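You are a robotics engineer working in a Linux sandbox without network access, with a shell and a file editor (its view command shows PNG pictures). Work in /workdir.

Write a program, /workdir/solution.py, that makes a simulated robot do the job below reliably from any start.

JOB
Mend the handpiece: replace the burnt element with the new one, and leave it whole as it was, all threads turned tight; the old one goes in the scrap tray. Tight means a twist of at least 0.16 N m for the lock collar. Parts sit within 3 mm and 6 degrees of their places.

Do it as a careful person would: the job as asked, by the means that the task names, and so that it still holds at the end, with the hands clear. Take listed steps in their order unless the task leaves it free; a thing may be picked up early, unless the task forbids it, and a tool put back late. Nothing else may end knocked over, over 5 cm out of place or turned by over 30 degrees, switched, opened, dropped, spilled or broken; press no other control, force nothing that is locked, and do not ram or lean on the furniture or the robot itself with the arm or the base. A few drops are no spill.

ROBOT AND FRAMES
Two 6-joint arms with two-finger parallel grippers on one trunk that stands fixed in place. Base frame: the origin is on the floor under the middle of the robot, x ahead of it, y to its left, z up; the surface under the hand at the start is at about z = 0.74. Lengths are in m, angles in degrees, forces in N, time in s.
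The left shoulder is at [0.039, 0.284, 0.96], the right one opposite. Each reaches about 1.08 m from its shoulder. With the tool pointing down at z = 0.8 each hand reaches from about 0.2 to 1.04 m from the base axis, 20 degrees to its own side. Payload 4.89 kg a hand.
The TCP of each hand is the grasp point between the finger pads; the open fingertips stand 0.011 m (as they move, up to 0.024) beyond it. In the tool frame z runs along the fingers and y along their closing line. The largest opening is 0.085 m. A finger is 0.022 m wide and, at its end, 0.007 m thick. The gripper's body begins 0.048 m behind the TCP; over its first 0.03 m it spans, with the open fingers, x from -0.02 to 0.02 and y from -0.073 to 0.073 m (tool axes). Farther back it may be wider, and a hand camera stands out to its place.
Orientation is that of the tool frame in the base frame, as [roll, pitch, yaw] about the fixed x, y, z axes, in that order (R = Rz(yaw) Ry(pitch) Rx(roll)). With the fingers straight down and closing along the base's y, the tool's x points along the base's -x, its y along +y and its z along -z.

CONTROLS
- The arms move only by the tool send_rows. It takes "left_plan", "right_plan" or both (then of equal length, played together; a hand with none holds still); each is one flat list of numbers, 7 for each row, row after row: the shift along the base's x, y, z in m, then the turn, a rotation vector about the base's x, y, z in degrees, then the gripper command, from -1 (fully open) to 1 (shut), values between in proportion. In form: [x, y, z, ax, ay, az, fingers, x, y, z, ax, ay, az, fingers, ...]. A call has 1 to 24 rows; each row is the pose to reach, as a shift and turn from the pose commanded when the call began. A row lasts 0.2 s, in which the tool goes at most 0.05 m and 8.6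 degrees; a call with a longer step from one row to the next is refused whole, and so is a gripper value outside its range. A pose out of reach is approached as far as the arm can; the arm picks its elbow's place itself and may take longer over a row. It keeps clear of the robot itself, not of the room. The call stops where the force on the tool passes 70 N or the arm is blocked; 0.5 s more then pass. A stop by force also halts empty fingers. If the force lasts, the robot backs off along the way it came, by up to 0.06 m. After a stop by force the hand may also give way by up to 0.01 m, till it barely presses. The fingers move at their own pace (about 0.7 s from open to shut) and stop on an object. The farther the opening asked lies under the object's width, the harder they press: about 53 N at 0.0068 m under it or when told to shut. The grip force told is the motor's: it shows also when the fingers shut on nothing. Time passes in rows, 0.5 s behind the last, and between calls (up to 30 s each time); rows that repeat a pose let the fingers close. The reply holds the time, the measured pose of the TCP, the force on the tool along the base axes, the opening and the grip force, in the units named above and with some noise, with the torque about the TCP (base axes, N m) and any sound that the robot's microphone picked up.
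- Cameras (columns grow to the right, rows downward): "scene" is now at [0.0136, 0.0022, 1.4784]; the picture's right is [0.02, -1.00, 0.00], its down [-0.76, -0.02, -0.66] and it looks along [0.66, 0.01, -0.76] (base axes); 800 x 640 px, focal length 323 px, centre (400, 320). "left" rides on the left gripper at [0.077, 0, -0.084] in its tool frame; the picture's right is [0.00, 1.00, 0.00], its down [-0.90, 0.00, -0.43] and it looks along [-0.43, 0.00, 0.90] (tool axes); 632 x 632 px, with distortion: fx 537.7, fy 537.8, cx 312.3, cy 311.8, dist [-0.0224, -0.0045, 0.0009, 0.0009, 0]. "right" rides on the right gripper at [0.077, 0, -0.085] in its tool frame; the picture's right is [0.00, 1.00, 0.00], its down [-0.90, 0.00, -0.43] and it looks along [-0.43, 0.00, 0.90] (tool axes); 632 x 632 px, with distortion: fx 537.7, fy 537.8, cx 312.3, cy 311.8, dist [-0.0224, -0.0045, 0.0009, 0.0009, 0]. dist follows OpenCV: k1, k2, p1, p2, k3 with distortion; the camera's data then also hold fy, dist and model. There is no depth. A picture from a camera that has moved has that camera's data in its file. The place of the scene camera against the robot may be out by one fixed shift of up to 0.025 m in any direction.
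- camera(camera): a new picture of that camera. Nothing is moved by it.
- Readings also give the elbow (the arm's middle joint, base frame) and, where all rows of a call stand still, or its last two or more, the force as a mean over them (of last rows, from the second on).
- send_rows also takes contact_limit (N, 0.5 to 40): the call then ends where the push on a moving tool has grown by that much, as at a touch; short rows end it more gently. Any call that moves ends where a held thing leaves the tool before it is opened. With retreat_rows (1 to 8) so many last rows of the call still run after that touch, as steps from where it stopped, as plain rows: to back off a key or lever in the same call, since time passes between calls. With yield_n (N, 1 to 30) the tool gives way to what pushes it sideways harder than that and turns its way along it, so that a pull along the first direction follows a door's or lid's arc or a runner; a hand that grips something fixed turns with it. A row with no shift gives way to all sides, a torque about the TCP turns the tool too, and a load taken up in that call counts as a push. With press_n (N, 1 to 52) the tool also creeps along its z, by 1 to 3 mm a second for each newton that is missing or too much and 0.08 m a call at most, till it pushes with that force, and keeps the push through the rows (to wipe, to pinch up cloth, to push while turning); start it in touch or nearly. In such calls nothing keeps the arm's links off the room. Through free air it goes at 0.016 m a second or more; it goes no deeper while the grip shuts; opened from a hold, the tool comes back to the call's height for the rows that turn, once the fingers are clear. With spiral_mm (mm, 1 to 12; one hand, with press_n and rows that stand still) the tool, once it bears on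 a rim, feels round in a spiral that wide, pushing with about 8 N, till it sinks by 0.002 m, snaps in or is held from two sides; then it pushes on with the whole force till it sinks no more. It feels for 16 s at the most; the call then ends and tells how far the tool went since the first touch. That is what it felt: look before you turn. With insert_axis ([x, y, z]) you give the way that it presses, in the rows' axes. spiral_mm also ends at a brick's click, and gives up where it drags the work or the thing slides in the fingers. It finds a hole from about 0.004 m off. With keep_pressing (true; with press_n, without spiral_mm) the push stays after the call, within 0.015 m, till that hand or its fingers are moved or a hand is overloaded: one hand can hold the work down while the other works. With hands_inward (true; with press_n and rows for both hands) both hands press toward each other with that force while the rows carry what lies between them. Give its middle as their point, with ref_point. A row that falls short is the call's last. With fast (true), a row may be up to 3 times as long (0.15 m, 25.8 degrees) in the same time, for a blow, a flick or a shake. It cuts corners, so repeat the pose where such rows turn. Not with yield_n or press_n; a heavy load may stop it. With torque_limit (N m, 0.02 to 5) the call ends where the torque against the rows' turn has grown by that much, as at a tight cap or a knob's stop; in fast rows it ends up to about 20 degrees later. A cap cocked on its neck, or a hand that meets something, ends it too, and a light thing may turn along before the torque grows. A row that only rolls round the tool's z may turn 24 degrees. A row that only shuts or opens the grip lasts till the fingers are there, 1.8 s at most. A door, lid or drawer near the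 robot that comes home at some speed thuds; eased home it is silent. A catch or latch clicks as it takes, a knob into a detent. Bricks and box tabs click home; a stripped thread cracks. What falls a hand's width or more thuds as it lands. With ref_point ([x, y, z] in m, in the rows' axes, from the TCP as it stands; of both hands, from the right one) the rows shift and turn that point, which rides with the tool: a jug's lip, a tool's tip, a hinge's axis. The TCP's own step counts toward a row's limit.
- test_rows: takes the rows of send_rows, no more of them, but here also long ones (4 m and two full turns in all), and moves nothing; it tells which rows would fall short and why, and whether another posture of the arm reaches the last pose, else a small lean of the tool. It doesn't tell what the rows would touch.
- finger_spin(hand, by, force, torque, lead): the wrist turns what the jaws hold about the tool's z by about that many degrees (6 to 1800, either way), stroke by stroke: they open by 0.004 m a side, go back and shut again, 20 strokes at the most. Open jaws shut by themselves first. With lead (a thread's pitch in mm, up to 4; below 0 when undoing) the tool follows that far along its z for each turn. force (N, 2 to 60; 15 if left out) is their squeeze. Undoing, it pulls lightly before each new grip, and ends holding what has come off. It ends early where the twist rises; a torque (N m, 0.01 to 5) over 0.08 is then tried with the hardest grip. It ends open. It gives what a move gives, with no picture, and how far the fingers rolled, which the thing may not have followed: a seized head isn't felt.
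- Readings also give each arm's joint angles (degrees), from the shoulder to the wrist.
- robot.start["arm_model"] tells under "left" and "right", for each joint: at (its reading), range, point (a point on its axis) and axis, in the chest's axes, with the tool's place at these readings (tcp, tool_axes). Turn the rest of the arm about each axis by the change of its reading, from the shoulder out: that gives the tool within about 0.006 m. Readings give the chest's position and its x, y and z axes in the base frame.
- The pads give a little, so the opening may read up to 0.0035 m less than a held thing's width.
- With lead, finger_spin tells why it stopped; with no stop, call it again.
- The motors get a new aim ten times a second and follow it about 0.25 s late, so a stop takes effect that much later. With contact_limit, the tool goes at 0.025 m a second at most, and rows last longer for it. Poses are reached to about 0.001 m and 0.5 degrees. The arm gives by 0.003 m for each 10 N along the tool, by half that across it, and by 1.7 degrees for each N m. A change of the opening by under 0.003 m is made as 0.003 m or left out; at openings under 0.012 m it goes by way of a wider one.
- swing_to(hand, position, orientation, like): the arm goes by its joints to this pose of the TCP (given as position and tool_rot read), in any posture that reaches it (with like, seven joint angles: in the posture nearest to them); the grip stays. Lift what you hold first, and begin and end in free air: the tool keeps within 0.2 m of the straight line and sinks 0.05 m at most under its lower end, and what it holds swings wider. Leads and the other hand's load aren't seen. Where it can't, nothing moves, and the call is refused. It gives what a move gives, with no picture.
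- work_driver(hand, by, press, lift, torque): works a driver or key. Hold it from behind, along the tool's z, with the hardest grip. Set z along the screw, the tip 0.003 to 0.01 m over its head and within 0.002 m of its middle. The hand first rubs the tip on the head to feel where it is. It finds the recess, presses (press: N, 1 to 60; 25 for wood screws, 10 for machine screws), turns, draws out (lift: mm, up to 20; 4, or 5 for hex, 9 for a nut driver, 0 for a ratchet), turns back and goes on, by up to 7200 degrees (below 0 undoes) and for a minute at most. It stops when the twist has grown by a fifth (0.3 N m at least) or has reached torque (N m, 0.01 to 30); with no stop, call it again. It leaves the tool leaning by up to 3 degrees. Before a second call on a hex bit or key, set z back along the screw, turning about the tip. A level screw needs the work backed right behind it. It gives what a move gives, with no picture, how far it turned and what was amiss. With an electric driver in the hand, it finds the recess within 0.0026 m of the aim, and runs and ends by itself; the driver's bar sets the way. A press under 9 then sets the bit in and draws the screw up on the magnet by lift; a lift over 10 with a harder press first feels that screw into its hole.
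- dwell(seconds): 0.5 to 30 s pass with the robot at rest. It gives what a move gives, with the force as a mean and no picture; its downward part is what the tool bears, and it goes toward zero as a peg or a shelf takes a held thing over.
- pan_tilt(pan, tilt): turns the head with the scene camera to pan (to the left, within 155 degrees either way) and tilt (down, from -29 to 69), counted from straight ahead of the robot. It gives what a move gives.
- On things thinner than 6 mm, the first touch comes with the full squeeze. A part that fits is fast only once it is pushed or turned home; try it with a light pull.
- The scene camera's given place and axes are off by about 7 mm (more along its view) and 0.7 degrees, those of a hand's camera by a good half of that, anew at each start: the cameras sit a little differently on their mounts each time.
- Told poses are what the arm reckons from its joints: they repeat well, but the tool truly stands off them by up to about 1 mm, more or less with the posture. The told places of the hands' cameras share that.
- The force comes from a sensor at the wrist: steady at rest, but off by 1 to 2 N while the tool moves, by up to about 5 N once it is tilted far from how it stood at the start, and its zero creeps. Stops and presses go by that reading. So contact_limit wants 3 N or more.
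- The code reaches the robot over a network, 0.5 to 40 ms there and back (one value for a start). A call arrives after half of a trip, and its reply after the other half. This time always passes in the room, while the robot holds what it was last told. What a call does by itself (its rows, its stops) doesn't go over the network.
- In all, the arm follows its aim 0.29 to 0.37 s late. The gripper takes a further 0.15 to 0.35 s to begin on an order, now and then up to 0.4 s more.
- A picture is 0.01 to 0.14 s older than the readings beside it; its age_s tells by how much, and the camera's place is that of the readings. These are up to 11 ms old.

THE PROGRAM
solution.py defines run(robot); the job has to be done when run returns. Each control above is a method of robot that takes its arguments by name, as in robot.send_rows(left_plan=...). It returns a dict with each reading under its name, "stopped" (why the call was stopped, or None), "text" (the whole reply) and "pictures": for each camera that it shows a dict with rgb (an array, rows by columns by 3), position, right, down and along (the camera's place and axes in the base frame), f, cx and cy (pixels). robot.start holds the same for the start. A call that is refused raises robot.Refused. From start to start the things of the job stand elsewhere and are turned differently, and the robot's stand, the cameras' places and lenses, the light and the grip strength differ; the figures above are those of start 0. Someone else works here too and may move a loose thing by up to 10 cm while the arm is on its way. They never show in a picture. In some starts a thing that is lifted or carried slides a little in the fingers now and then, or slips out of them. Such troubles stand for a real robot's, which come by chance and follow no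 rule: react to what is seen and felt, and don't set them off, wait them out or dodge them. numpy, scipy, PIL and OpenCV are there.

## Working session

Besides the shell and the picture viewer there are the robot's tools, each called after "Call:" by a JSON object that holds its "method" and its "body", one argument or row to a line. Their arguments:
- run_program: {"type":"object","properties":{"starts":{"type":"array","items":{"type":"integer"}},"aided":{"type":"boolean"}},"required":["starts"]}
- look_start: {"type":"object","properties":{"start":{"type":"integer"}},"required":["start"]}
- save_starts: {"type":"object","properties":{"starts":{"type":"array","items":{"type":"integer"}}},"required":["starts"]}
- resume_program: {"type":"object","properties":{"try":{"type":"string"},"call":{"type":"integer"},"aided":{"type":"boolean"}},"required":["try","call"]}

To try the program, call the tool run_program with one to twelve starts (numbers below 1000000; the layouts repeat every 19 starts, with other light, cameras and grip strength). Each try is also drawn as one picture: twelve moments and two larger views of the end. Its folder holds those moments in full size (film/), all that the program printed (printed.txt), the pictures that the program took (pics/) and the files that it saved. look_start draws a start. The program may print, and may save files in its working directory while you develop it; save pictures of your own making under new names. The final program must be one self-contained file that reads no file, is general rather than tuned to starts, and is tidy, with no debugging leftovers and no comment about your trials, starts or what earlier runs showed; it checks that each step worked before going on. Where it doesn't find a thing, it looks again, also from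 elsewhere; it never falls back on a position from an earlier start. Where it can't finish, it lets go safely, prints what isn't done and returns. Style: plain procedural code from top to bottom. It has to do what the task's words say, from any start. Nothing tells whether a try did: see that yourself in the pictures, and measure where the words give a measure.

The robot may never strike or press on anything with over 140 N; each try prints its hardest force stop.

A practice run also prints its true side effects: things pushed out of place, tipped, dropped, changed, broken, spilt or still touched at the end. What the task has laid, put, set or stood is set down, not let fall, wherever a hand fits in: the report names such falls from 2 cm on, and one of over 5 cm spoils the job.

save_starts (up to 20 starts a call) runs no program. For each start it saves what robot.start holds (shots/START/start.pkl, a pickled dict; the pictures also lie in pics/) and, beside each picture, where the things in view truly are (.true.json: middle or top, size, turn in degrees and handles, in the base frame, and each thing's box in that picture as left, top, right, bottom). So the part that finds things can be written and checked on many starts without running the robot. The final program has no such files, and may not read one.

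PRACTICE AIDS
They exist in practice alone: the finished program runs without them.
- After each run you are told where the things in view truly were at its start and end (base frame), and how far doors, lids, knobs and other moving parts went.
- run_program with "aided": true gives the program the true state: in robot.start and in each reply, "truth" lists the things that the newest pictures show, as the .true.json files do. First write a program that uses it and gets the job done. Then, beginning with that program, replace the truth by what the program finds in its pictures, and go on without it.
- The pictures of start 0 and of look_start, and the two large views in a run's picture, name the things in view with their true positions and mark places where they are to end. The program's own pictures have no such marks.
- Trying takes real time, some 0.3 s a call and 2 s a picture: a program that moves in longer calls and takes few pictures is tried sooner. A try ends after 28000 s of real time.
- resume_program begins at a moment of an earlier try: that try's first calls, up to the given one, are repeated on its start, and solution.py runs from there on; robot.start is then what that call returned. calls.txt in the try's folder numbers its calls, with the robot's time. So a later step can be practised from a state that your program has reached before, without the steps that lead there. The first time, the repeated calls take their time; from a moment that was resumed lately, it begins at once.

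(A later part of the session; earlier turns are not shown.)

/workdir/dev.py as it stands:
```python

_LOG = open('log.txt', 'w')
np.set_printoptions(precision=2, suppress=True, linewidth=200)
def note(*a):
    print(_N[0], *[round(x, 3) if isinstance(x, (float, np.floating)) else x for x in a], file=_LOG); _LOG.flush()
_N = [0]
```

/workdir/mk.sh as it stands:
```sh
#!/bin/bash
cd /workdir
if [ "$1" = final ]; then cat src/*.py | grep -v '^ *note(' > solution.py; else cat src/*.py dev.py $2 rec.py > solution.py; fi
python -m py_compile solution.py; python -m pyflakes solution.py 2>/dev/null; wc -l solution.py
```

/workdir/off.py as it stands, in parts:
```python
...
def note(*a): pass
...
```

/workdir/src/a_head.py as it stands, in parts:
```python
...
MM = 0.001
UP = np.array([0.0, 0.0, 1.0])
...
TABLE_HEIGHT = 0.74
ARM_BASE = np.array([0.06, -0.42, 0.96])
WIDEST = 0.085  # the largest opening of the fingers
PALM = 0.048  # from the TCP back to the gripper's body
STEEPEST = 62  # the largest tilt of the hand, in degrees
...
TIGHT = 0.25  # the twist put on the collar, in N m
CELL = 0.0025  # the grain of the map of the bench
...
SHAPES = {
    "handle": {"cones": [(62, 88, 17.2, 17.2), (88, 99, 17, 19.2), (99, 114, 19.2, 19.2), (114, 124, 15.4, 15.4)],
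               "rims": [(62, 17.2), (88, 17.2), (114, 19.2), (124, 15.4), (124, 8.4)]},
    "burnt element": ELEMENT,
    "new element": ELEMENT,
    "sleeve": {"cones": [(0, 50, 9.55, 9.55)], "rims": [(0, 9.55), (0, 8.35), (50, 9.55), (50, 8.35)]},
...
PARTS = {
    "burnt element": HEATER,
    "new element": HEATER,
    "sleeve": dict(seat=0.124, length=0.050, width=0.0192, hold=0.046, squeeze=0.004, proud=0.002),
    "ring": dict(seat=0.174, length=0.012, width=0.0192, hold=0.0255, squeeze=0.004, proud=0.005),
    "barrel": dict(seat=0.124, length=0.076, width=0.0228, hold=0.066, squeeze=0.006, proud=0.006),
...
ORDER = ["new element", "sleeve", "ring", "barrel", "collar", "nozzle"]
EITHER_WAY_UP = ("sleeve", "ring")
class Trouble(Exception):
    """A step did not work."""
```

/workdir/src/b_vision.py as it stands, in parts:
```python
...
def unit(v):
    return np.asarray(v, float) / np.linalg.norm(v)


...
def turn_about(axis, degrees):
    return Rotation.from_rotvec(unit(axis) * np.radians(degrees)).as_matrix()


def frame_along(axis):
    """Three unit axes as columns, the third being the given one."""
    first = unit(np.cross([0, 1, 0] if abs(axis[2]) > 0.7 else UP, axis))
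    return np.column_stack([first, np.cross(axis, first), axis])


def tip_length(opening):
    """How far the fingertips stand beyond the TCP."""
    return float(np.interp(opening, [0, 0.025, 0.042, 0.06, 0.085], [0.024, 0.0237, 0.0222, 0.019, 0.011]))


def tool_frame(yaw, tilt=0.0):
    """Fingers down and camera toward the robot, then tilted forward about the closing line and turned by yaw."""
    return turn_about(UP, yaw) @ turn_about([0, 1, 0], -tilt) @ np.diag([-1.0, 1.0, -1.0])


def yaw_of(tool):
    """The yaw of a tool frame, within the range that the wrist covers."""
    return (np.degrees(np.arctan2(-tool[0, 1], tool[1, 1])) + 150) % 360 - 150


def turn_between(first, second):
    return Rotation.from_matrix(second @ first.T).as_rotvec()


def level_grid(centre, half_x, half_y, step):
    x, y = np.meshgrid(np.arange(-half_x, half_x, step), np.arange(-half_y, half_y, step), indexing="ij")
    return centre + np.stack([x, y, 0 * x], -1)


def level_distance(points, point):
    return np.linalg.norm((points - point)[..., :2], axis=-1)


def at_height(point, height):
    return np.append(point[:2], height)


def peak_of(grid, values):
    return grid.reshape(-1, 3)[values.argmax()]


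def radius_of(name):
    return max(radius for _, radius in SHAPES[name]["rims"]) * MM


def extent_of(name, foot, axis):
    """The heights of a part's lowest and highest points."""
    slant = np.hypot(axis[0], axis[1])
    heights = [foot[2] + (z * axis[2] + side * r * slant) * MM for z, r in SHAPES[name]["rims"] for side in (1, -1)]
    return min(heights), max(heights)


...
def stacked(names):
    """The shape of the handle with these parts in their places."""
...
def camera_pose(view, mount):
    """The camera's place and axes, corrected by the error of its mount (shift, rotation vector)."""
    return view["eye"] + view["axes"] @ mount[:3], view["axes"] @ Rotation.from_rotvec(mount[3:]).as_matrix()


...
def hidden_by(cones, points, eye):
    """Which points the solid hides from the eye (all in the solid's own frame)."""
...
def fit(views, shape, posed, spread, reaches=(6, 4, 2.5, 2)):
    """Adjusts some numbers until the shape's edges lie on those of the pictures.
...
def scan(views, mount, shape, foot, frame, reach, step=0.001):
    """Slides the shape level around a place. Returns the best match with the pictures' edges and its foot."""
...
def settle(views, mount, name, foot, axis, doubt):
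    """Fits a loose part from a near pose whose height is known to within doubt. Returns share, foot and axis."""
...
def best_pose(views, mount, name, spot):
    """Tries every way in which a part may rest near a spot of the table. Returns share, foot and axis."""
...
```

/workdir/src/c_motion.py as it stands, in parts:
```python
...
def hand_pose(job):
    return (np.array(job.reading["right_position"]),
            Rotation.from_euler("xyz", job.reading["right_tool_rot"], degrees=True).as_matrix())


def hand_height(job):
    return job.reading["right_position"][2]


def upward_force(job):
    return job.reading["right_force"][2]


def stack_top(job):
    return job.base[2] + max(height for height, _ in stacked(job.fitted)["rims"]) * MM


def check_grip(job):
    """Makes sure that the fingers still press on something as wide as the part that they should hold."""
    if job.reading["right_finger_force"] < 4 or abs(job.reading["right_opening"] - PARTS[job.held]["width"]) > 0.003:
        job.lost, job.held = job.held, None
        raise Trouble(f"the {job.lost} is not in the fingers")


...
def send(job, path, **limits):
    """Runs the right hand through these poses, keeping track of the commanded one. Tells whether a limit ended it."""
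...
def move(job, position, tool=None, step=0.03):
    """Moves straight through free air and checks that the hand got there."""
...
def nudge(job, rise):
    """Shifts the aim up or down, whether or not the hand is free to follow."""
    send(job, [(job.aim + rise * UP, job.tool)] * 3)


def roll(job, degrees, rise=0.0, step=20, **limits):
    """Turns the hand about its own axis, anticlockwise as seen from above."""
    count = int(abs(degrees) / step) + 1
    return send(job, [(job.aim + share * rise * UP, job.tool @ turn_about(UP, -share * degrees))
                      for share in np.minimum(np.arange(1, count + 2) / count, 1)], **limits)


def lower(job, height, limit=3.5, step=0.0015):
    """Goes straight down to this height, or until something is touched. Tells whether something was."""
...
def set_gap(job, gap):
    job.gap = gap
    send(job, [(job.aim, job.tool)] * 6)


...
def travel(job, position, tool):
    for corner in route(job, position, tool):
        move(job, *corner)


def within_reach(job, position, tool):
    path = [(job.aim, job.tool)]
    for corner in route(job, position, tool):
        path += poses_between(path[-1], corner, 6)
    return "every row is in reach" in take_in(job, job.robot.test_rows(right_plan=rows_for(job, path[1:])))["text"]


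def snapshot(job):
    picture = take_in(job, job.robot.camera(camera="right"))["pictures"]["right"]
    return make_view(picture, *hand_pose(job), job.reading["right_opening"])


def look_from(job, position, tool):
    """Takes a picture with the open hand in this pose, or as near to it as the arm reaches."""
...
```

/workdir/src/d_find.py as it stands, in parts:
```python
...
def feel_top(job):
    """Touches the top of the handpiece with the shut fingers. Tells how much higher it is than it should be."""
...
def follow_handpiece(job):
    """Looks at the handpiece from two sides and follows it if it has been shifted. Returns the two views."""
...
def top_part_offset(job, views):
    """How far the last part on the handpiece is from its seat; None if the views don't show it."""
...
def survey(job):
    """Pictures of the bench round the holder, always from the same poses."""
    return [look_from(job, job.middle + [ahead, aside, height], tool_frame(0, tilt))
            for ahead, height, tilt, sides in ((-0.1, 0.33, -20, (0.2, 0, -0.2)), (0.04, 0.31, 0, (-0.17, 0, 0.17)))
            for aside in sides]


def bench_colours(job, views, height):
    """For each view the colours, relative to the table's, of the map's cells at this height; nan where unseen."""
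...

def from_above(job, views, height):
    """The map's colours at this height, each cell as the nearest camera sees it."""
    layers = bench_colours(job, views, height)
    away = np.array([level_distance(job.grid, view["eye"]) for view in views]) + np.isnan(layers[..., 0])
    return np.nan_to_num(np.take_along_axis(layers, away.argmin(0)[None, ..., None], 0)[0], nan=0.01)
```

View /workdir/v/a.png

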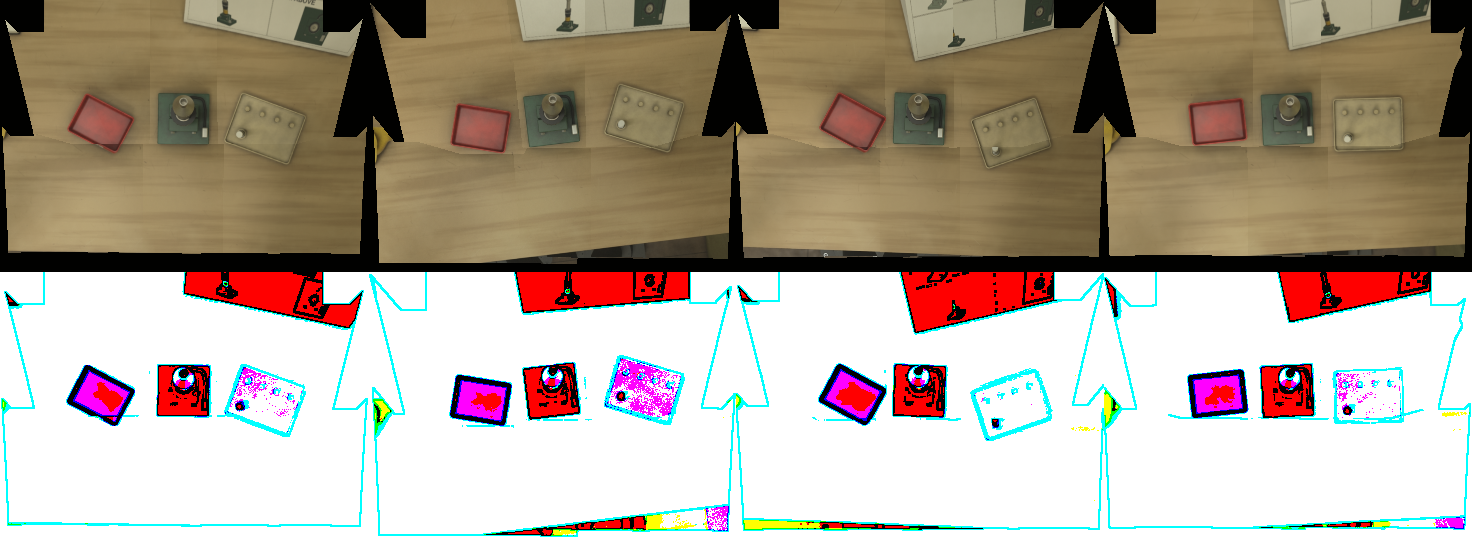

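```bash
cd /workdir && python - <<'E'
s=open('/workdir/src/d_find.py').read()
s=s[:s.index("def from_above")]+'''def from_above(job, views, layers):
    """Joins the views' layers to one map, each cell as the nearest camera sees it."""
    away = np.array([level_distance(job.grid, view["eye"]) for view in views]) + np.isnan(layers)
    return np.take_along_axis(layers, away.argmin(0)[None], 0)[0]


def morph(image, operation, size):
    """Grows, shrinks, opens or closes a map with a disc of this size (m)."""
    cells = int(size / CELL) | 1
    disc = cv2.getStructuringElement(cv2.MORPH_ELLIPSE, (cells, cells))
    return cv2.morphologyEx(image.astype(np.float32), operation, disc)


def largest_patch(mask):
    _, labels = cv2.connectedComponents(mask.astype(np.uint8), connectivity=4)
    return labels == 1 + np.bincount(labels.ravel(), minlength=2)[1:].argmax()


def peaks(job, strength, least, count):
    """The places of a map's highest peaks."""
    strength, places = cv2.GaussianBlur(strength.astype(np.float32), (0, 0), 2), []
    while strength.max() > least and len(places) < count:
        places.append(peak_of(job.grid, strength))
        note("peak", places[-1] * 1e3, strength.max())
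        strength[level_distance(job.grid, places[-1]) < 0.035] = 0
    return places


def map_bench(job, views):
    """Notes where the table is bare, and about how high the things on it are."""
    layers = bench_colours(job, views, 0)
    logs = np.log(np.nan_to_num(layers, nan=1))
    steps = np.array([morph(layer, cv2.MORPH_GRADIENT, 0.008).max(2) for layer in logs]) + 0 * layers[..., 0]
    red, green, blue, step = (from_above(job, views, layer) for layer in (*layers.transpose(3, 0, 1, 2), steps))
    plain = (abs(green / red - 1) < 0.07) & (abs(blue / red - 1) < 0.2) & (red > 0.45) & (step < 0.25)
    job.bare = largest_patch(morph(plain, cv2.MORPH_OPEN, 0.02))
    paper = morph((blue > 1.3 * red) & (green < 1.25 * red) & (red > 0.55), cv2.MORPH_CLOSE, 0.012)
    leaflet = morph(morph(paper, cv2.MORPH_OPEN, 0.04), cv2.MORPH_DILATE, 0.03)
    job.relief = np.maximum(0.014 * ~job.bare, 0.27 * leaflet)


def find_tray(job, views):
    """The red scrap tray: the middle of its floor, and how far inside its rim each cell of the map lies."""
    red, green, blue = bench_colours(job, views, 0.028).transpose(3, 0, 1, 2)
    patch = largest_patch(from_above(job, views, np.minimum(red / green / 1.5, red / blue / 1.1)) > 1)
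    if not 0.008 < patch.sum() * CELL ** 2 < 0.02:
        raise Trouble("the scrap tray is not to be seen")
    corners = cv2.boxPoints(cv2.minAreaRect(cv2.findNonZero(patch.astype(np.uint8))))
    box = cv2.fillConvexPoly(np.zeros(patch.shape, np.uint8), np.rint(corners).astype(np.int32), 1)
    job.tray = job.grid[box > 0].mean(0) + TRAY_FLOOR * UP
    job.inside_tray = cv2.distanceTransform(box, cv2.DIST_L2, 5) * CELL
    note("tray", job.tray * 1e3, patch.sum() * CELL ** 2)


def close_views(job, spot):
    """Three pictures from around a place on the bench."""
    height = job.base[2] + 0.115
    if level_distance(spot, job.base) < 0.135:
        height = stack_top(job) + 0.03
    return [look_from(job, at_height(spot, height), tool_frame(yaw)) for yaw in (120, -110, 0)]


def spot_part(job, views, name, foot, axis):
    """Looks for a part at or near this pose, and notes its true pose if it is there."""
    _, foot = scan(views, job.mount, SHAPES[name], foot, frame_along(axis), 0.012, 0.0007)
    share, foot, axis = settle(views, job.mount, name, foot, axis, 0.0002 if axis[2] > 0.995 else 0.002)
    note("spot", name, share, foot * 1e3, axis)
    if share > 0.38:
        job.loose[name] = (foot, axis)
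    return share > 0.38


def middle_of(job, name):
    foot, axis = job.loose[name]
    return foot + axis * PARTS[name]["length"] / 2


def find_spare(job, views):
    """Finds the new element by its small white top."""
    blue = bench_colours(job, views, TRAY_FLOOR + PARTS["new element"]["length"])[..., 2]
    white = np.where(np.isfinite(blue).sum(0) > 1, np.nan_to_num(blue, nan=9).min(0), 1)
    for spot in peaks(job, morph(np.maximum(white, 1), cv2.MORPH_TOPHAT, 0.03), 0.05, 4):
        if spot_part(job, close_views(job, spot), "new element", spot + TRAY_FLOOR * UP, UP):
            return
    raise Trouble("the new element is not to be seen")


def look_over_bench(job):
    job.middle = job.base + [0.02, 0.03, 0] * np.array(job.troubles % 2)
    job.grid = level_grid(job.base + [-0.04, 0, 0], 0.34, 0.46, CELL)
    views = survey(job)
    map_bench(job, views)
    find_tray(job, views)
    find_spare(job, views)
    job.reference = (views, list(job.loose.items()))


def changes(job, views, known):
    """A map of how much the bench has changed since the last survey, leaving out the parts in known places."""
    old_views, old_parts = job.reference
    solids = [(SHAPES[name], *pose) for name, pose in old_parts + known] + [(stacked(ORDER), job.base, UP)]
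    total, count = 0, 0
    for view, old, new in zip(views, bench_colours(job, old_views, 0.012), bench_colours(job, views, 0.012)):
        seen = morph(np.isfinite(old + new).all(2), cv2.MORPH_ERODE, 0.012) > 0
        for shape, foot, axis in solids:
            frame = frame_along(axis)
            cones = [(z0 - 5, z1 + 5, r0 + 5, r1 + 5) for z0, z1, r0, r1 in shape["cones"]]
            seen[seen] = ~hidden_by(cones, (job.grid[seen] + 0.012 * UP - foot) @ frame / MM,
                                    (camera_pose(view, job.mount)[0] - foot) @ frame / MM)
        old, new = np.log(np.nan_to_num(old, nan=1)), np.log(np.nan_to_num(new, nan=1))
        beyond = np.maximum(new - morph(old, cv2.MORPH_DILATE, 0.008), morph(old, cv2.MORPH_ERODE, 0.008) - new)
        total, count = total + seen * np.clip((beyond.max(2) - 0.06) / 0.25, 0, 1), count + seen
    return total / np.maximum(count, 1.5)


def take_stock(job):
    """Surveys the bench again and finds the parts that aren't where they were. Returns those that it can't find."""
    views = survey(job)
    find_tray(job, views)
    missing = [name for name in PARTS if name not in job.fitted
               and (name == job.lost or name not in job.loose or not spot_part(job, views, name, *job.loose[name]))]
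    changed = changes(job, views, [(name, pose) for name, pose in job.loose.items() if name not in missing])
    spots = []
    for peak in peaks(job, changed, 0.08, 4 + len(missing)):
        weight = changed ** 2 * (level_distance(job.grid, peak) < 0.05)
        spots.append(np.average(job.grid.reshape(-1, 3), 0, weight.ravel()))
    spots += [at_height(middle_of(job, name), job.base[2]) for name in missing if name in job.loose]
    shares = {name: 0.0 for name in missing}
    for spot in spots:
        sought = [name for name in missing if shares[name] < 0.6]
        others = [name for name in job.loose if name not in sought]
        if sought and all(level_distance(middle_of(job, name), spot) > 0.015 for name in others):
            close = close_views(job, spot)
            name, share, foot, axis = max(((name, *best_pose(close, job.mount, name, spot)) for name in sought),
                                          key=lambda found: found[1])
            note("found", name, share, foot * 1e3, axis, spot * 1e3)
            if share > max(0.38, shares[name]) and all(level_distance(job.loose[other][0], foot) > 0.012
                                                       for other in others):
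                shares[name], job.loose[name] = share, (foot, axis)
    missing = [name for name in missing if not shares[name]]
    if not missing:
        job.reference = (views, list(job.loose.items()))
    return missing
'''
open('/workdir/src/d_find.py','w').write(s)
s=open('/workdir/src/a_head.py').read()
s=s.replace("ARM_BASE =","TRAY_FLOOR = 0.004\nARM_BASE =")
open('/workdir/src/a_head.py','w').write(s)
E
cat > src/e_handle.py <<'E'


# ---------------------------------------------------------------- choosing grasps and places

def obstacles(job, handled):
    """A map of the heights of all things on the bench but the handled part."""
    heights = job.relief.astype(np.float32)
    heights[job.inside_tray > 0] = 0.028
    heights[job.inside_tray > 0.008] = TRAY_FLOOR
    top = max(height for height, _ in stacked([name for name in job.fitted if name != handled])["rims"]) * MM
    discs = [(job.base, 0.04, 0.052), (job.base, 0.022, top)]
    for name, (foot, axis) in job.loose.items():
        if name != handled:
            discs += [(foot + along * axis, radius_of(name) + 0.002, extent_of(name, foot, axis)[1] - job.base[2])
                      for along in np.linspace(0, PARTS[name]["length"], 6)]
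    for centre, radius, height in discs:
        heights = np.maximum(heights, height * (level_distance(job.grid, centre) < radius))
    return heights, morph(heights, cv2.MORPH_DILATE, 0.03)


def hand_points(position, tool, gap):
    """Points that fill the fingers, the gripper, its camera and the wrist."""
    def block(*spans):
        lines = [np.linspace(low, high, int((high - low) / 0.012) + 2) for low, high in spans]
        return np.stack(np.meshgrid(*lines), -1).reshape(-1, 3)

    tip, inner = tip_length(gap), gap / 2
    half = np.vstack([block((-0.011, 0.011), (inner, inner + 0.008), (tip - 0.02, tip)),
                      block((-0.012, 0.012), (inner, inner + 0.02), (tip - 0.04, tip - 0.02)),
                      block((-0.02, 0.02), (0, min(inner + 0.045, 0.075)), (-0.08, tip - 0.04)),
                      block((-0.04, 0.04), (0, 0.045), (-0.29, -0.08)),
                      block((0.04, 0.1), (0, 0.03), (-0.125, -0.072))])
    wrist = position - 0.242 * tool[:, 2]
    bearing = np.arctan2(*(wrist - ARM_BASE)[1::-1]) - np.arcsin(min(1, 0.133 / level_distance(wrist, ARM_BASE)))
    across = np.array([-np.sin(bearing), np.cos(bearing), 0])
    joint = wrist + 0.1 * unit(np.cross(across, tool[:, 2]))
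    underside = block((-0.06, 0.06), (-0.18, 0.06), (-0.06, -0.06)) @ turn_about(UP, np.degrees(bearing)).T
    return np.vstack([position + np.vstack([half, half * [1, -1, 1]]) @ tool.T, joint + underside])


def crowding(job, maps, position, tool, gap):
    """How much the hand is in the way of things in this pose: the overlap in mm, and a little for coming near."""
    points = hand_points(position, tool, gap) - job.grid[0, 0]
    cells = tuple(np.clip(np.rint(points[:, :2] / CELL).astype(int), 0, np.array(job.grid.shape[:2]) - 1).T)
    overlap, near = (max(0, (heights[cells] - points[:, 2]).max()) / MM for heights in maps)
    return overlap + min(2, near / 10)


def upright_tilt(axis_in_hand):
    """The tilt of the hand at which a part that is held like this stands upright."""
    return np.degrees(np.arctan2(-axis_in_hand[0], -axis_in_hand[2]))


def placing_tilt(name, axis_in_hand):
    """The tilt at which a held part is put down: upright if it can be, else lying. The burnt element is laid."""
    tilt = upright_tilt(axis_in_hand)
    laid = abs(tilt) > (90 - STEEPEST if name == "burnt element" else STEEPEST)
    return tilt - np.copysign(90, tilt) * laid, laid


def grasps(name, foot, axis):
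    """The ways to grip a part in this pose, each as (cost, position, tool)."""
    part, floor = PARTS[name], extent_of(name, foot, axis)[0] + 0.0015
    low, high, _, _ = min(SHAPES[name]["cones"], key=lambda cone: abs((cone[2] + cone[3]) * MM - part["width"]))
    for yaw in range(-135, 210, 15):
        closing = tool_frame(yaw)[:, 1]
        if abs(closing @ axis) > 0.14:
            continue
        square = Rotation.from_rotvec(np.cross(closing, unit(closing - (closing @ axis) * axis))).as_matrix()
        for tilt in range(-60, 61, 15):
            tool = square @ tool_frame(yaw, tilt)
            cost = abs(yaw) / 400 + abs(tilt) / 120
            final_tilt, laid = placing_tilt(name, axis @ tool)
            if axis[2] > 0.995 and tilt == 0 and name != "burnt element":
                yield cost, foot + part["hold"] * UP, tool
            elif abs(final_tilt) <= STEEPEST:
                cost += (4 if laid == (name == "burnt element") else 9) + abs(final_tilt + 30) / 40
                for share in (0.2, 0.5, 0.8):
                    point = foot + axis * (low + share * (high - low)) * MM
                    depth = min(0.01, (point[2] - floor - 0.011 * abs(tool[2, 0])) / -tool[2, 2])
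                    if depth > 0.0025:
                        yield (cost + 2 * abs(share - 0.5) + 250 * (0.01 - depth),
                               point + (depth - tip_length(part["width"])) * tool[:, 2], tool)


def first_within_reach(job, choices):
    """The cheapest of some (cost, position, tool, ...) that the arm can get to."""
    for choice in sorted(choices, key=lambda choice: choice[0])[:40]:
        if within_reach(job, choice[1], choice[2]):
            note("choice", choice[0], yaw_of(choice[2]), np.degrees(np.arcsin(-choice[2][2, 0])))
            return choice[1:]
    raise Trouble("the hand can't get to the place")


def free_spot(job, name):
    """A place on the bare table in front of the holder, with room for the hand."""
    room = cv2.distanceTransform(job.bare.astype(np.uint8), cv2.DIST_L2, 5) * CELL - 0.05
    room = np.minimum(room, level_distance(job.grid, job.tray) - 0.12)
    for other in job.loose:
        if other != name:
            room = np.minimum(room, level_distance(job.grid, middle_of(job, other)) - 0.09)
    away = np.linalg.norm((job.grid - job.base - [-0.17, 0, 0]) * [4, 1, 0], axis=2)
    return peak_of(job.grid, 20 * np.minimum(room, 0) - away)


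# ---------------------------------------------------------------- handling loose parts

def grip(job, name, foot, axis=UP):
    """Closes the fingers on a part and notes how it sits in them."""
    set_gap(job, PARTS[name]["width"] - PARTS[name]["squeeze"])
    note("grip", name, job.reading["right_opening"] * 1e3, job.reading["right_finger_force"], job.reading["right_force"])
    position, tool = hand_pose(job)
    job.held, job.foot_in_hand, job.axis_in_hand = name, (foot - position) @ tool * [1, 0, 1], axis @ tool
    check_grip(job)


def let_go(job):
    job.held = None
    set_gap(job, min(WIDEST, job.reading["right_opening"] + 0.014))


def reach_for(job, name, position, tool, top):
    """Brings the open fingers down round a part whose top is at this height."""
    job.gap = PARTS[name]["width"] + 0.012
    travel(job, at_height(position, max(top + 0.036, position[2] + 0.01)), tool)
    if (lower(job, position[2] + 0.006, 4, 0.0025) or lower(job, position[2], 4, 0.001)) \
            and hand_height(job) > position[2] + 0.0025:
        job.blocked.append((position, tool))
        raise Trouble(f"something is in the way of the fingers at the {name}")


def take_hold(job, name, foot, axis):
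    """Grips a part in the way that best suits its pose and its surroundings."""
    maps, poses = obstacles(job, name), [(foot, axis)]
    if name in EITHER_WAY_UP:
        poses.append((foot + PARTS[name]["length"] * axis, -axis))
    choices = []
    for pose in poses:
        for cost, position, tool in grasps(name, *pose):
            cost += crowding(job, maps, position, tool, PARTS[name]["width"] + 0.012)
            cost += 8 * sum(level_distance(position, place) < 0.02 and np.linalg.norm(turn_between(tool, turned)) < 0.4
                            for place, turned in job.blocked)
            choices.append((cost, position, tool, pose))
    position, tool, pose = first_within_reach(job, choices)
    reach_for(job, name, position, tool, extent_of(name, *pose)[1])
    grip(job, name, *pose)


def check_hold(job):
    """Looks at the held part and allows for its having slid along the fingers. Tells whether it sits straight."""
    view, (position, tool) = snapshot(job), hand_pose(job)
    foot, frame = position + tool @ job.foot_in_hand, frame_along(tool @ job.axis_in_hand)
    best, slide = 0.0, 0.0
    for start in np.arange(-0.01, 0.0101, 0.002):
        shift, share = fit([view], SHAPES[job.held], lambda x: (foot + tool @ (x + start * UP), frame, job.mount),
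                           [0.00002, 0.0005, 0.001], (4, 3, 2))
        if share - 10 * abs(start + shift[2]) > best:
            best, slide = share - 10 * abs(start + shift[2]), start + shift[2]
    note("hold", job.held, best, slide * 1e3)
    if best > 0.3 and abs(slide) > 0.001:
        job.foot_in_hand = job.foot_in_hand + slide * UP
    return best > 0.3


def set_down(job, spot):
    """Stands or lays the held part with its middle over this spot."""
    name = job.held
    maps, (tilt, laid), choices = obstacles(job, name), placing_tilt(name, job.axis_in_hand), []
    for yaw in range(-135, 210, 15):
        tool = tool_frame(yaw, tilt)
        foot, axis = tool @ job.foot_in_hand, tool @ job.axis_in_hand
        fingertips = tip_length(0) * tool[2, 2] - 0.011 * abs(tool[2, 0])
        position = at_height(spot - foot - axis * PARTS[name]["length"] / 2,
                             spot[2] - min(extent_of(name, foot, axis)[0], fingertips))
        cost = crowding(job, maps, position, tool, PARTS[name]["width"] + 0.014) + abs(yaw - yaw_of(job.tool)) / 400
        choices.append((cost, position, tool))
    position, tool = first_within_reach(job, choices)
    travel(job, position + 0.035 * UP, tool)
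    if not lower(job, position[2] - 0.012, 3, 0.0012) or hand_height(job) > position[2] + 0.012:
        raise Trouble(f"the {name} can't be set down there")
    note("set", name, (hand_height(job) - position[2]) * 1e3)
    foot, axis = hand_pose(job)[0] + tool @ job.foot_in_hand, tool @ job.axis_in_hand if laid else UP
    job.loose[name] = (foot + (spot[2] - extent_of(name, foot, axis)[0]) * UP, axis)
    let_go(job)
    move(job, job.aim + 0.05 * UP, step=0.015)


def park(job):
    set_down(job, free_spot(job, job.held))


def pick_up(job, name):
    """Looks at a loose part, grips it and lifts it."""
    if name not in job.loose or not spot_part(job, close_views(job, middle_of(job, name)), name, *job.loose[name]):
        job.lost = name
        raise Trouble(f"the {name} is not where it was")
    take_hold(job, name, *job.loose[name])
    move(job, job.aim + 0.03 * UP, step=0.008)


def fetch(job, name):
    """Ends with the part held straight from above; one that can't be taken so is first stood on the table."""
    for _ in range(5):
        pick_up(job, name)
        if abs(upright_tilt(job.axis_in_hand)) < 3:
            return
        park(job)
    raise Trouble(f"the {name} can't be stood upright")
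E
cat > src/f_task.py <<'E'


# ---------------------------------------------------------------- working on the handpiece

def seat_of(job, name):
    return job.base + PARTS[name]["seat"] * UP


def pull_free(job):
    """Pulls the held part off its seat, but never so hard that the holder would lift."""
    rest, start = upward_force(job), hand_height(job)
    for _ in range(24):
        nudge(job, 0.0012)
        load = rest - upward_force(job)
        if load > 28:
            break
        if hand_height(job) - start > 0.007 and load < 3:
            return
    nudge(job, start - job.aim[2])
    raise Trouble(f"the {job.held} does not come off")


def lift_clear(job):
    move(job, at_height(job.aim, max(job.aim[2], stack_top(job) - (job.tool @ job.foot_in_hand)[2]) + 0.012), step=0.01)


def feel_palm(job):
    """Lowers the open hand round the collar until its palm meets the barrel. Returns the lowest place of the TCP."""
    lowest = stack_top(job) - PALM
    job.gap = PARTS["collar"]["width"] + 0.012
    move(job, at_height(job.base, max(job.aim[2], lowest + 0.012)), tool_frame(0))
    if not lower(job, lowest + 0.005, 4, 0.003):
        lower(job, lowest - 0.004, 3, 0.0008)
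    if abs(hand_height(job) - lowest) > 0.003:
        raise Trouble("the hand can't get round the collar")
    return at_height(job.base, hand_height(job) + 0.0005)


def grip_collar(job, position, yaw, lift=0.0):
    move(job, position + 0.006 * UP)
    roll(job, yaw - yaw_of(job.tool))
    move(job, position, tool_frame(yaw))
    grip(job, "collar", seat_of(job, "collar") + lift * UP)


def unscrew_collar(job, lift):
    """Turns the collar, which stands this far over its seat, until it follows a light pull."""
    lowest = feel_palm(job)
    for stroke in range(8):
        grip_collar(job, lowest, -120, lift + stroke * STROKE_RISE)
        roll(job, 20, STROKE_RISE * 20 / STROKE, 5)
        roll(job, STROKE - 20, STROKE_RISE * (1 - 20 / STROKE))
        start = hand_height(job)
        nudge(job, 0.0035)
        note("stroke", (hand_height(job) - start) * 1e3, upward_force(job))
        if hand_height(job) - start > 0.002:
            return
        nudge(job, -0.0035)
        let_go(job)
    raise Trouble("the collar does not come off")


def screw_collar(job):
    """Runs the collar down its thread and turns it tight."""
    lowest = feel_palm(job)
    for stroke in range(7):
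        grip_collar(job, lowest + (STROKE_RISE + 0.0012 * (stroke == 0)) * UP, 180)
        nudge(job, -0.0012 * (stroke == 0))
        stiff = roll(job, -STROKE, -STROKE_RISE, 14, torque_limit=0.1)
        let_go(job)
        if stiff:
            break
    note("stiff", stroke * 300 + 180 - yaw_of(job.tool))
    grip_collar(job, lowest, 90)
    rest, twists = job.reading["right_torque"][2], [0.0, 0.0]
    while np.mean(twists[-2:]) < TIGHT and twists[-1] < 2 * TIGHT:
        if len(twists) > 60:
            raise Trouble("the collar does not get tight")
        roll(job, -2)
        twists.append(job.reading["right_torque"][2] - rest)
    note("tight", rest, np.array(twists[2:]))
    let_go(job)
    offset = top_part_offset(job, follow_handpiece(job))
    if offset is None or offset[2] > 0.002:
        raise Trouble("the collar has jammed before its seat")


def take_off(job):
    """Ends with the topmost part of the handpiece in the hand."""
    name = job.fitted[-1]
    offset = top_part_offset(job, follow_handpiece(job))
    lift = 0.0 if offset is None or offset[2] < 0.0015 else offset[2]
    foot = seat_of(job, name) + lift * UP
    if name == "collar":
        unscrew_collar(job, lift)
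    elif name == "burnt element":
        take_hold(job, name, foot, UP)
    else:
        reach_for(job, name, foot + PARTS[name]["hold"] * UP, tool_frame(0), stack_top(job) + lift)
        grip(job, name, foot)
    pull_free(job)
    job.fitted.pop()
    lift_clear(job)


def strip(job, count):
    """Takes parts off the handpiece and stands them on the table until only so many are left."""
    while len(job.fitted) > count:
        take_off(job)
        park(job)


def put_on(job):
    """Lowers the held part into its place; where it catches on an edge, it is lifted and tried a little aside."""
    name, tool = job.held, tool_frame(0)
    beside = at_height(job.base, stack_top(job) + 0.025) + [0.022, 0, 0]
    travel(job, beside - tool @ job.foot_in_hand, tool)
    if not check_hold(job) and name not in job.regripped:
        job.regripped.add(name)
        raise Trouble(f"the {name} sits askew in the fingers")
    seated = seat_of(job, name) - tool @ job.foot_in_hand
    move(job, at_height(seated, job.aim[2]), tool)
    move(job, at_height(seated, job.aim[2] - 0.013), tool)
    asides = [(0.0007, angle) for angle in range(0, 720, 144)] + [(0.0014, angle) for angle in range(0, 1080, 135)]
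    for radius, angle in asides:
        lower(job, seated[2] - 0.008, 9 if name == "nozzle" else 3.5, 0.0012)
        note("lowered", name, (hand_pose(job)[0] - seated) * 1e3, job.reading["right_force"])
        if hand_height(job) - seated[2] < PARTS[name]["proud"]:
            let_go(job)
            job.fitted.append(name)
            del job.loose[name]
            return
        nudge(job, 0.003)
        send(job, [(at_height(seated, job.aim[2] + 0.001) + turn_about(UP, angle) @ [radius, 0, 0], tool)] * 2)
    raise Trouble(f"the {name} does not go into its place")


def press_home(job, open_fits):
    """Presses on the top part with the shut fingers until it is home and only so many fits are left open."""
    error = feel_top(job)
    level, rest, start = hand_height(job) - error, upward_force(job), job.aim[2]
    for _ in range(30):
        if upward_force(job) - rest > 40 or job.open_fits <= open_fits and hand_height(job) - level < 0.0007:
            break
        nudge(job, -0.0014)
    error = hand_height(job) - level
    note("pressed", job.fitted[-1], (start - level) * 1e3, error * 1e3, upward_force(job) - rest, job.open_fits)
    nudge(job, start + 0.005 - job.aim[2])
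    if abs(error) > 0.0009:
        job.sound = len(job.fitted) - 1 if job.fitted[-1] == "nozzle" else 0
        raise Trouble(f"the {ORDER[job.sound]} does not go home")


def secure(job):
    """Fastens the part that has just been put on, and checks its seat."""
    name = job.fitted[-1]
    if name == "collar":
        screw_collar(job)
    elif name == "nozzle":
        press_home(job, 0)
    elif name in ("ring", "barrel") and abs(feel_top(job)) > 0.0013:
        job.sound = ORDER.index("sleeve")
        raise Trouble(f"the {name} is not at its height")


# ---------------------------------------------------------------- the job

def take_apart(job):
    strip(job, 1)


def in_tray(job, name):
    foot, axis = job.loose[name]
    ends = (foot, foot + PARTS[name]["length"] * axis)
    return all(job.inside_tray.flat[level_distance(job.grid, end).argmin()] > 0.002 and end[2] < job.tray[2] + 0.02
               for end in ends)


def scrap_burnt_element(job):
    name = "burnt element"
    for _ in range(5):
        if name in take_stock(job):
            raise Trouble("the burnt element is not to be seen")
        if name in job.fitted:
            take_off(job)
        elif in_tray(job, name):
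            return
        else:
            pick_up(job, name)
        set_down(job, job.tray if placing_tilt(name, job.axis_in_hand)[1] else free_spot(job, name))
    raise Trouble("the burnt element does not stay in the scrap tray")


def rebuild(job):
    """Fits the parts in their order. Those above the last one known to sit well come off again first."""
    while job.sound < len(ORDER):
        strip(job, job.sound)
        if job.sound in (1, 2) and job.open_fits > 1:
            press_home(job, 1)
            job.open_fits = 1 + (job.reading.get("heard") or "").count("pop")
        follow_handpiece(job)
        fetch(job, ORDER[job.sound])
        if job.sound == 0:
            job.open_fits = 2
        put_on(job)
        secure(job)
        job.sound += 1
        if job.sound > 2 and job.open_fits > (job.sound < len(ORDER)):
            job.sound = 2
            raise Trouble("the new element has sprung out of its socket")


def check_result(job):
    offset = top_part_offset(job, follow_handpiece(job))
    if offset is None or np.linalg.norm(offset) > 0.0025:
        raise Trouble("the nozzle is not in its place")
    scrap_burnt_element(job)


def free_hand(job):
    """Puts down whatever is held and raises the hand."""
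    job.aim, job.tool = hand_pose(job)
    if job.held and job.held not in job.fitted:
        lift_clear(job)
        park(job)
    else:
        let_go(job)
    move(job, at_height(job.aim, max(job.aim[2], job.base[2] + 0.28)), step=0.02)


def recover(job):
    """After a trouble, frees the hand and finds out where the parts are."""
    free_hand(job)
    if job.reference is None:
        return
    if job.fitted[-1:] == [job.lost]:
        job.fitted.pop()
    missing = take_stock(job)
    if job.lost in missing and len(job.fitted) == (ORDER.index(job.lost) if job.lost in ORDER else 0):
        job.fitted.append(job.lost)
        job.loose.pop(job.lost, None)
    job.lost = None


def carry_out(job, step):
    """Does a step of the job, putting things right and going on after each trouble. Tells whether it got done."""
    upset = False
    while job.troubles < 12:
        try:
            if upset:
                recover(job)
            step(job)
            return True
        except (Trouble, job.robot.Refused) as trouble:
            print(f"Trouble: {trouble}.")
            note("TROUBLE", trouble)
            job.troubles, upset = job.troubles + 1, True
    return False


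def withdraw(job):
    """Leaves the hand empty and clear of the work."""
    for _ in range(3):
        try:
            free_hand(job)
            job.gap = WIDEST
            travel(job, job.base + [-0.12, -0.1, 0.4], tool_frame(0))
            return
        except (Trouble, job.robot.Refused) as trouble:
            print(f"Trouble: {trouble}.")


def run(robot):
    job = SimpleNamespace(
        robot=robot, reading=robot.start, gap=WIDEST,
        mount=np.zeros(6),  # the error of the hand camera's mount
        base=np.array([0.6, 0, TABLE_HEIGHT]),  # where the handpiece's axis meets the table
        fitted=["burnt element"] + ORDER[1:],  # the parts on the handle
        sound=0,  # how many parts have been refitted and checked
        open_fits=0,  # how many push fits are not home
        loose={},  # foot and axis of each part on the bench
        held=None, lost=None, reference=None, blocked=[], regripped=set(), troubles=0)
    job.aim, job.tool = hand_pose(job)
    steps = [("finding the handpiece", find_handpiece),
             ("finding the scrap tray and the new element", look_over_bench),
             ("taking the handpiece apart", take_apart),
             ("laying the burnt element in the scrap tray", scrap_burnt_element),
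             ("rebuilding the handpiece with the new element", rebuild),
             ("the last check", check_result)]
    while steps and carry_out(job, steps[0][1]):
        steps.pop(0)
    withdraw(job)
    print("Not done: " + "; ".join(words for words, _ in steps) + "." if steps else "The handpiece is mended.")
E
sed -i "s/^PITCH = .*/STROKE = 300  # how far the collar is turned in one grip, in degrees\nSTROKE_RISE = 0.0025 * STROKE \/ 360/" src/a_head.py; ./mk.sh dev
```

```text
1360 solution.py
```

Call:
{"method": "run_program", "body": {
  "starts": [17,20,3],
  "aided": true
}}

```text
start 17: the program ran to its end; ended at 238 s after 280 calls; force stops 0; side effects: none; picture: runs/021_start17/film.png
truly, at the start (base frame, m): steel barrel middle [0.606, 0.008, 0.902], turned -87.0 degrees; new element middle [0.559, -0.144, 0.779], turned -88.0 degrees; lock collar middle [0.606, 0.008, 0.865], turned -87.0 degrees; air nozzle middle [0.606, 0.008, 0.948], turned -87.0 degrees; scrap tray top [0.598, 0.182, 0.744], turned -83.0 degrees; scrap tray middle [0.598, 0.182, 0.754], turned -83.0 degrees; spares tray middle [0.593, -0.193, 0.75], turned -88.0 degrees; screen cloth middle [0.586, 0.508, 0.761], its own corners [[0.688, 0.521, 0.746], [0.648, 0.538, 0.741], [0.497, 0.571, 0.741], [0.605, 0.405, 0.747]], 24% lying open
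truly, at the end (base frame, m): steel barrel middle [0.606, 0.008, 0.902], turned -87.0 degrees; new element middle [0.559, -0.144, 0.779], turned -88.0 degrees; lock collar middle [0.606, 0.008, 0.865], turned -87.0 degrees; air nozzle middle [0.606, 0.008, 0.948], turned -87.0 degrees; scrap tray top [0.598, 0.182, 0.744], turned -83.0 degrees; clamped handle middle [0.606, 0.008, 0.802], turned -87.0 degrees; spares tray middle [0.593, -0.193, 0.75], turned -88.0 degrees
Trouble: the scrap tray is not to be seen.
Trouble: the scrap tray is not to be seen.
Trouble: the scrap tray is not to be seen.
Trouble: the scrap tray is not to be seen.
Trouble: the scrap tray is not to be seen.
Trouble: the scrap tray is not to be seen.
Trouble: the scrap tray is not to be seen.
Trouble: the scrap tray is not to be seen.
Trouble: the scrap tray is not to be seen.
Trouble: the scrap tray is not to be seen.
Trouble: the scrap tray is not to be seen.
Trouble: the scrap tray is not to be seen.
Not done: finding the scrap tray and the new element; taking the handpiece apart; laying the burnt element in the scrap tray; rebuilding the handpiece with the new element; the last check.

start 20: the program ran to its end; ended at 245 s after 268 calls; force stops 0; side effects: none; picture: runs/021_start20/film.png
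truly, at the start (base frame, m): steel barrel middle [0.552, -0.119, 0.902], turned -91.0 degrees; new element middle [0.515, -0.264, 0.779], turned -110.0 degrees; lock collar middle [0.552, -0.119, 0.865], turned -91.0 degrees; air nozzle middle [0.552, -0.119, 0.948], turned -91.0 degrees; scrap tray top [0.538, 0.086, 0.744], turned -118.0 degrees
truly, at the end (base frame, m): steel barrel middle [0.552, -0.119, 0.902], turned -91.0 degrees; new element middle [0.515, -0.264, 0.779], turned -110.0 degrees; lock collar middle [0.552, -0.119, 0.865], turned -91.0 degrees; air nozzle middle [0.552, -0.119, 0.948], turned -91.0 degrees; scrap tray top [0.538, 0.086, 0.744], turned -118.0 degrees; clamped handle middle [0.552, -0.119, 0.802], turned -91.0 degrees; spares tray middle [0.528, -0.322, 0.75], turned -110.0 degrees
Trouble: the scrap tray is not to be seen.
Trouble: the scrap tray is not to be seen.
Trouble: the scrap tray is not to be seen.
Trouble: the scrap tray is not to be seen.
Trouble: the scrap tray is not to be seen.
Trouble: the scrap tray is not to be seen.
Trouble: the scrap tray is not to be seen.
Trouble: the scrap tray is not to be seen.
Trouble: the scrap tray is not to be seen.
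Trouble: the scrap tray is not to be seen.
Trouble: the scrap tray is not to be seen.
Trouble: the scrap tray is not to be seen.
Not done: finding the scrap tray and the new element; taking the handpiece apart; laying the burnt element in the scrap tray; rebuilding the handpiece with the new element; the last check.

start 3: the program ran to its end; ended at 238 s after 268 calls; force stops 0; side effects: none; picture: runs/021_start3/film.png
truly, at the start (base frame, m): steel barrel middle [0.582, -0.091, 0.902], turned -84.0 degrees; new element middle [0.567, -0.248, 0.779], turned -114.0 degrees; lock collar middle [0.582, -0.091, 0.865], turned -84.0 degrees; air nozzle middle [0.582, -0.091, 0.948], turned -84.0 degrees; scrap tray top [0.57, 0.11, 0.744], turned -86.0 degrees; scrap tray middle [0.57, 0.11, 0.754], turned -86.0 degrees; clamped handle middle [0.582, -0.091, 0.802], turned -84.0 degrees; spares tray middle [0.576, -0.307, 0.75], turned -114.0 degrees
truly, at the end (base frame, m): steel barrel middle [0.582, -0.091, 0.902], turned -84.0 degrees; new element middle [0.567, -0.248, 0.779], turned -114.0 degrees; lock collar middle [0.582, -0.091, 0.865], turned -84.0 degrees; air nozzle middle [0.582, -0.091, 0.948], turned -84.0 degrees; scrap tray top [0.57, 0.11, 0.744], turned -86.0 degrees; clamped handle middle [0.582, -0.091, 0.802], turned -84.0 degrees; spares tray middle [0.576, -0.307, 0.75], turned -114.0 degrees
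Trouble: the scrap tray is not to be seen.
Trouble: the scrap tray is not to be seen.
Trouble: the scrap tray is not to be seen.
Trouble: the scrap tray is not to be seen.
Trouble: the scrap tray is not to be seen.
Trouble: the scrap tray is not to be seen.
Trouble: the scrap tray is not to be seen.
Trouble: the scrap tray is not to be seen.
Trouble: the scrap tray is not to be seen.
Trouble: the scrap tray is not to be seen.
Trouble: the scrap tray is not to be seen.
Trouble: the scrap tray is not to be seen.
Not done: finding the scrap tray and the new element; taking the handpiece apart; laying the burnt element in the scrap tray; rebuilding the handpiece with the new element; the last check.
```

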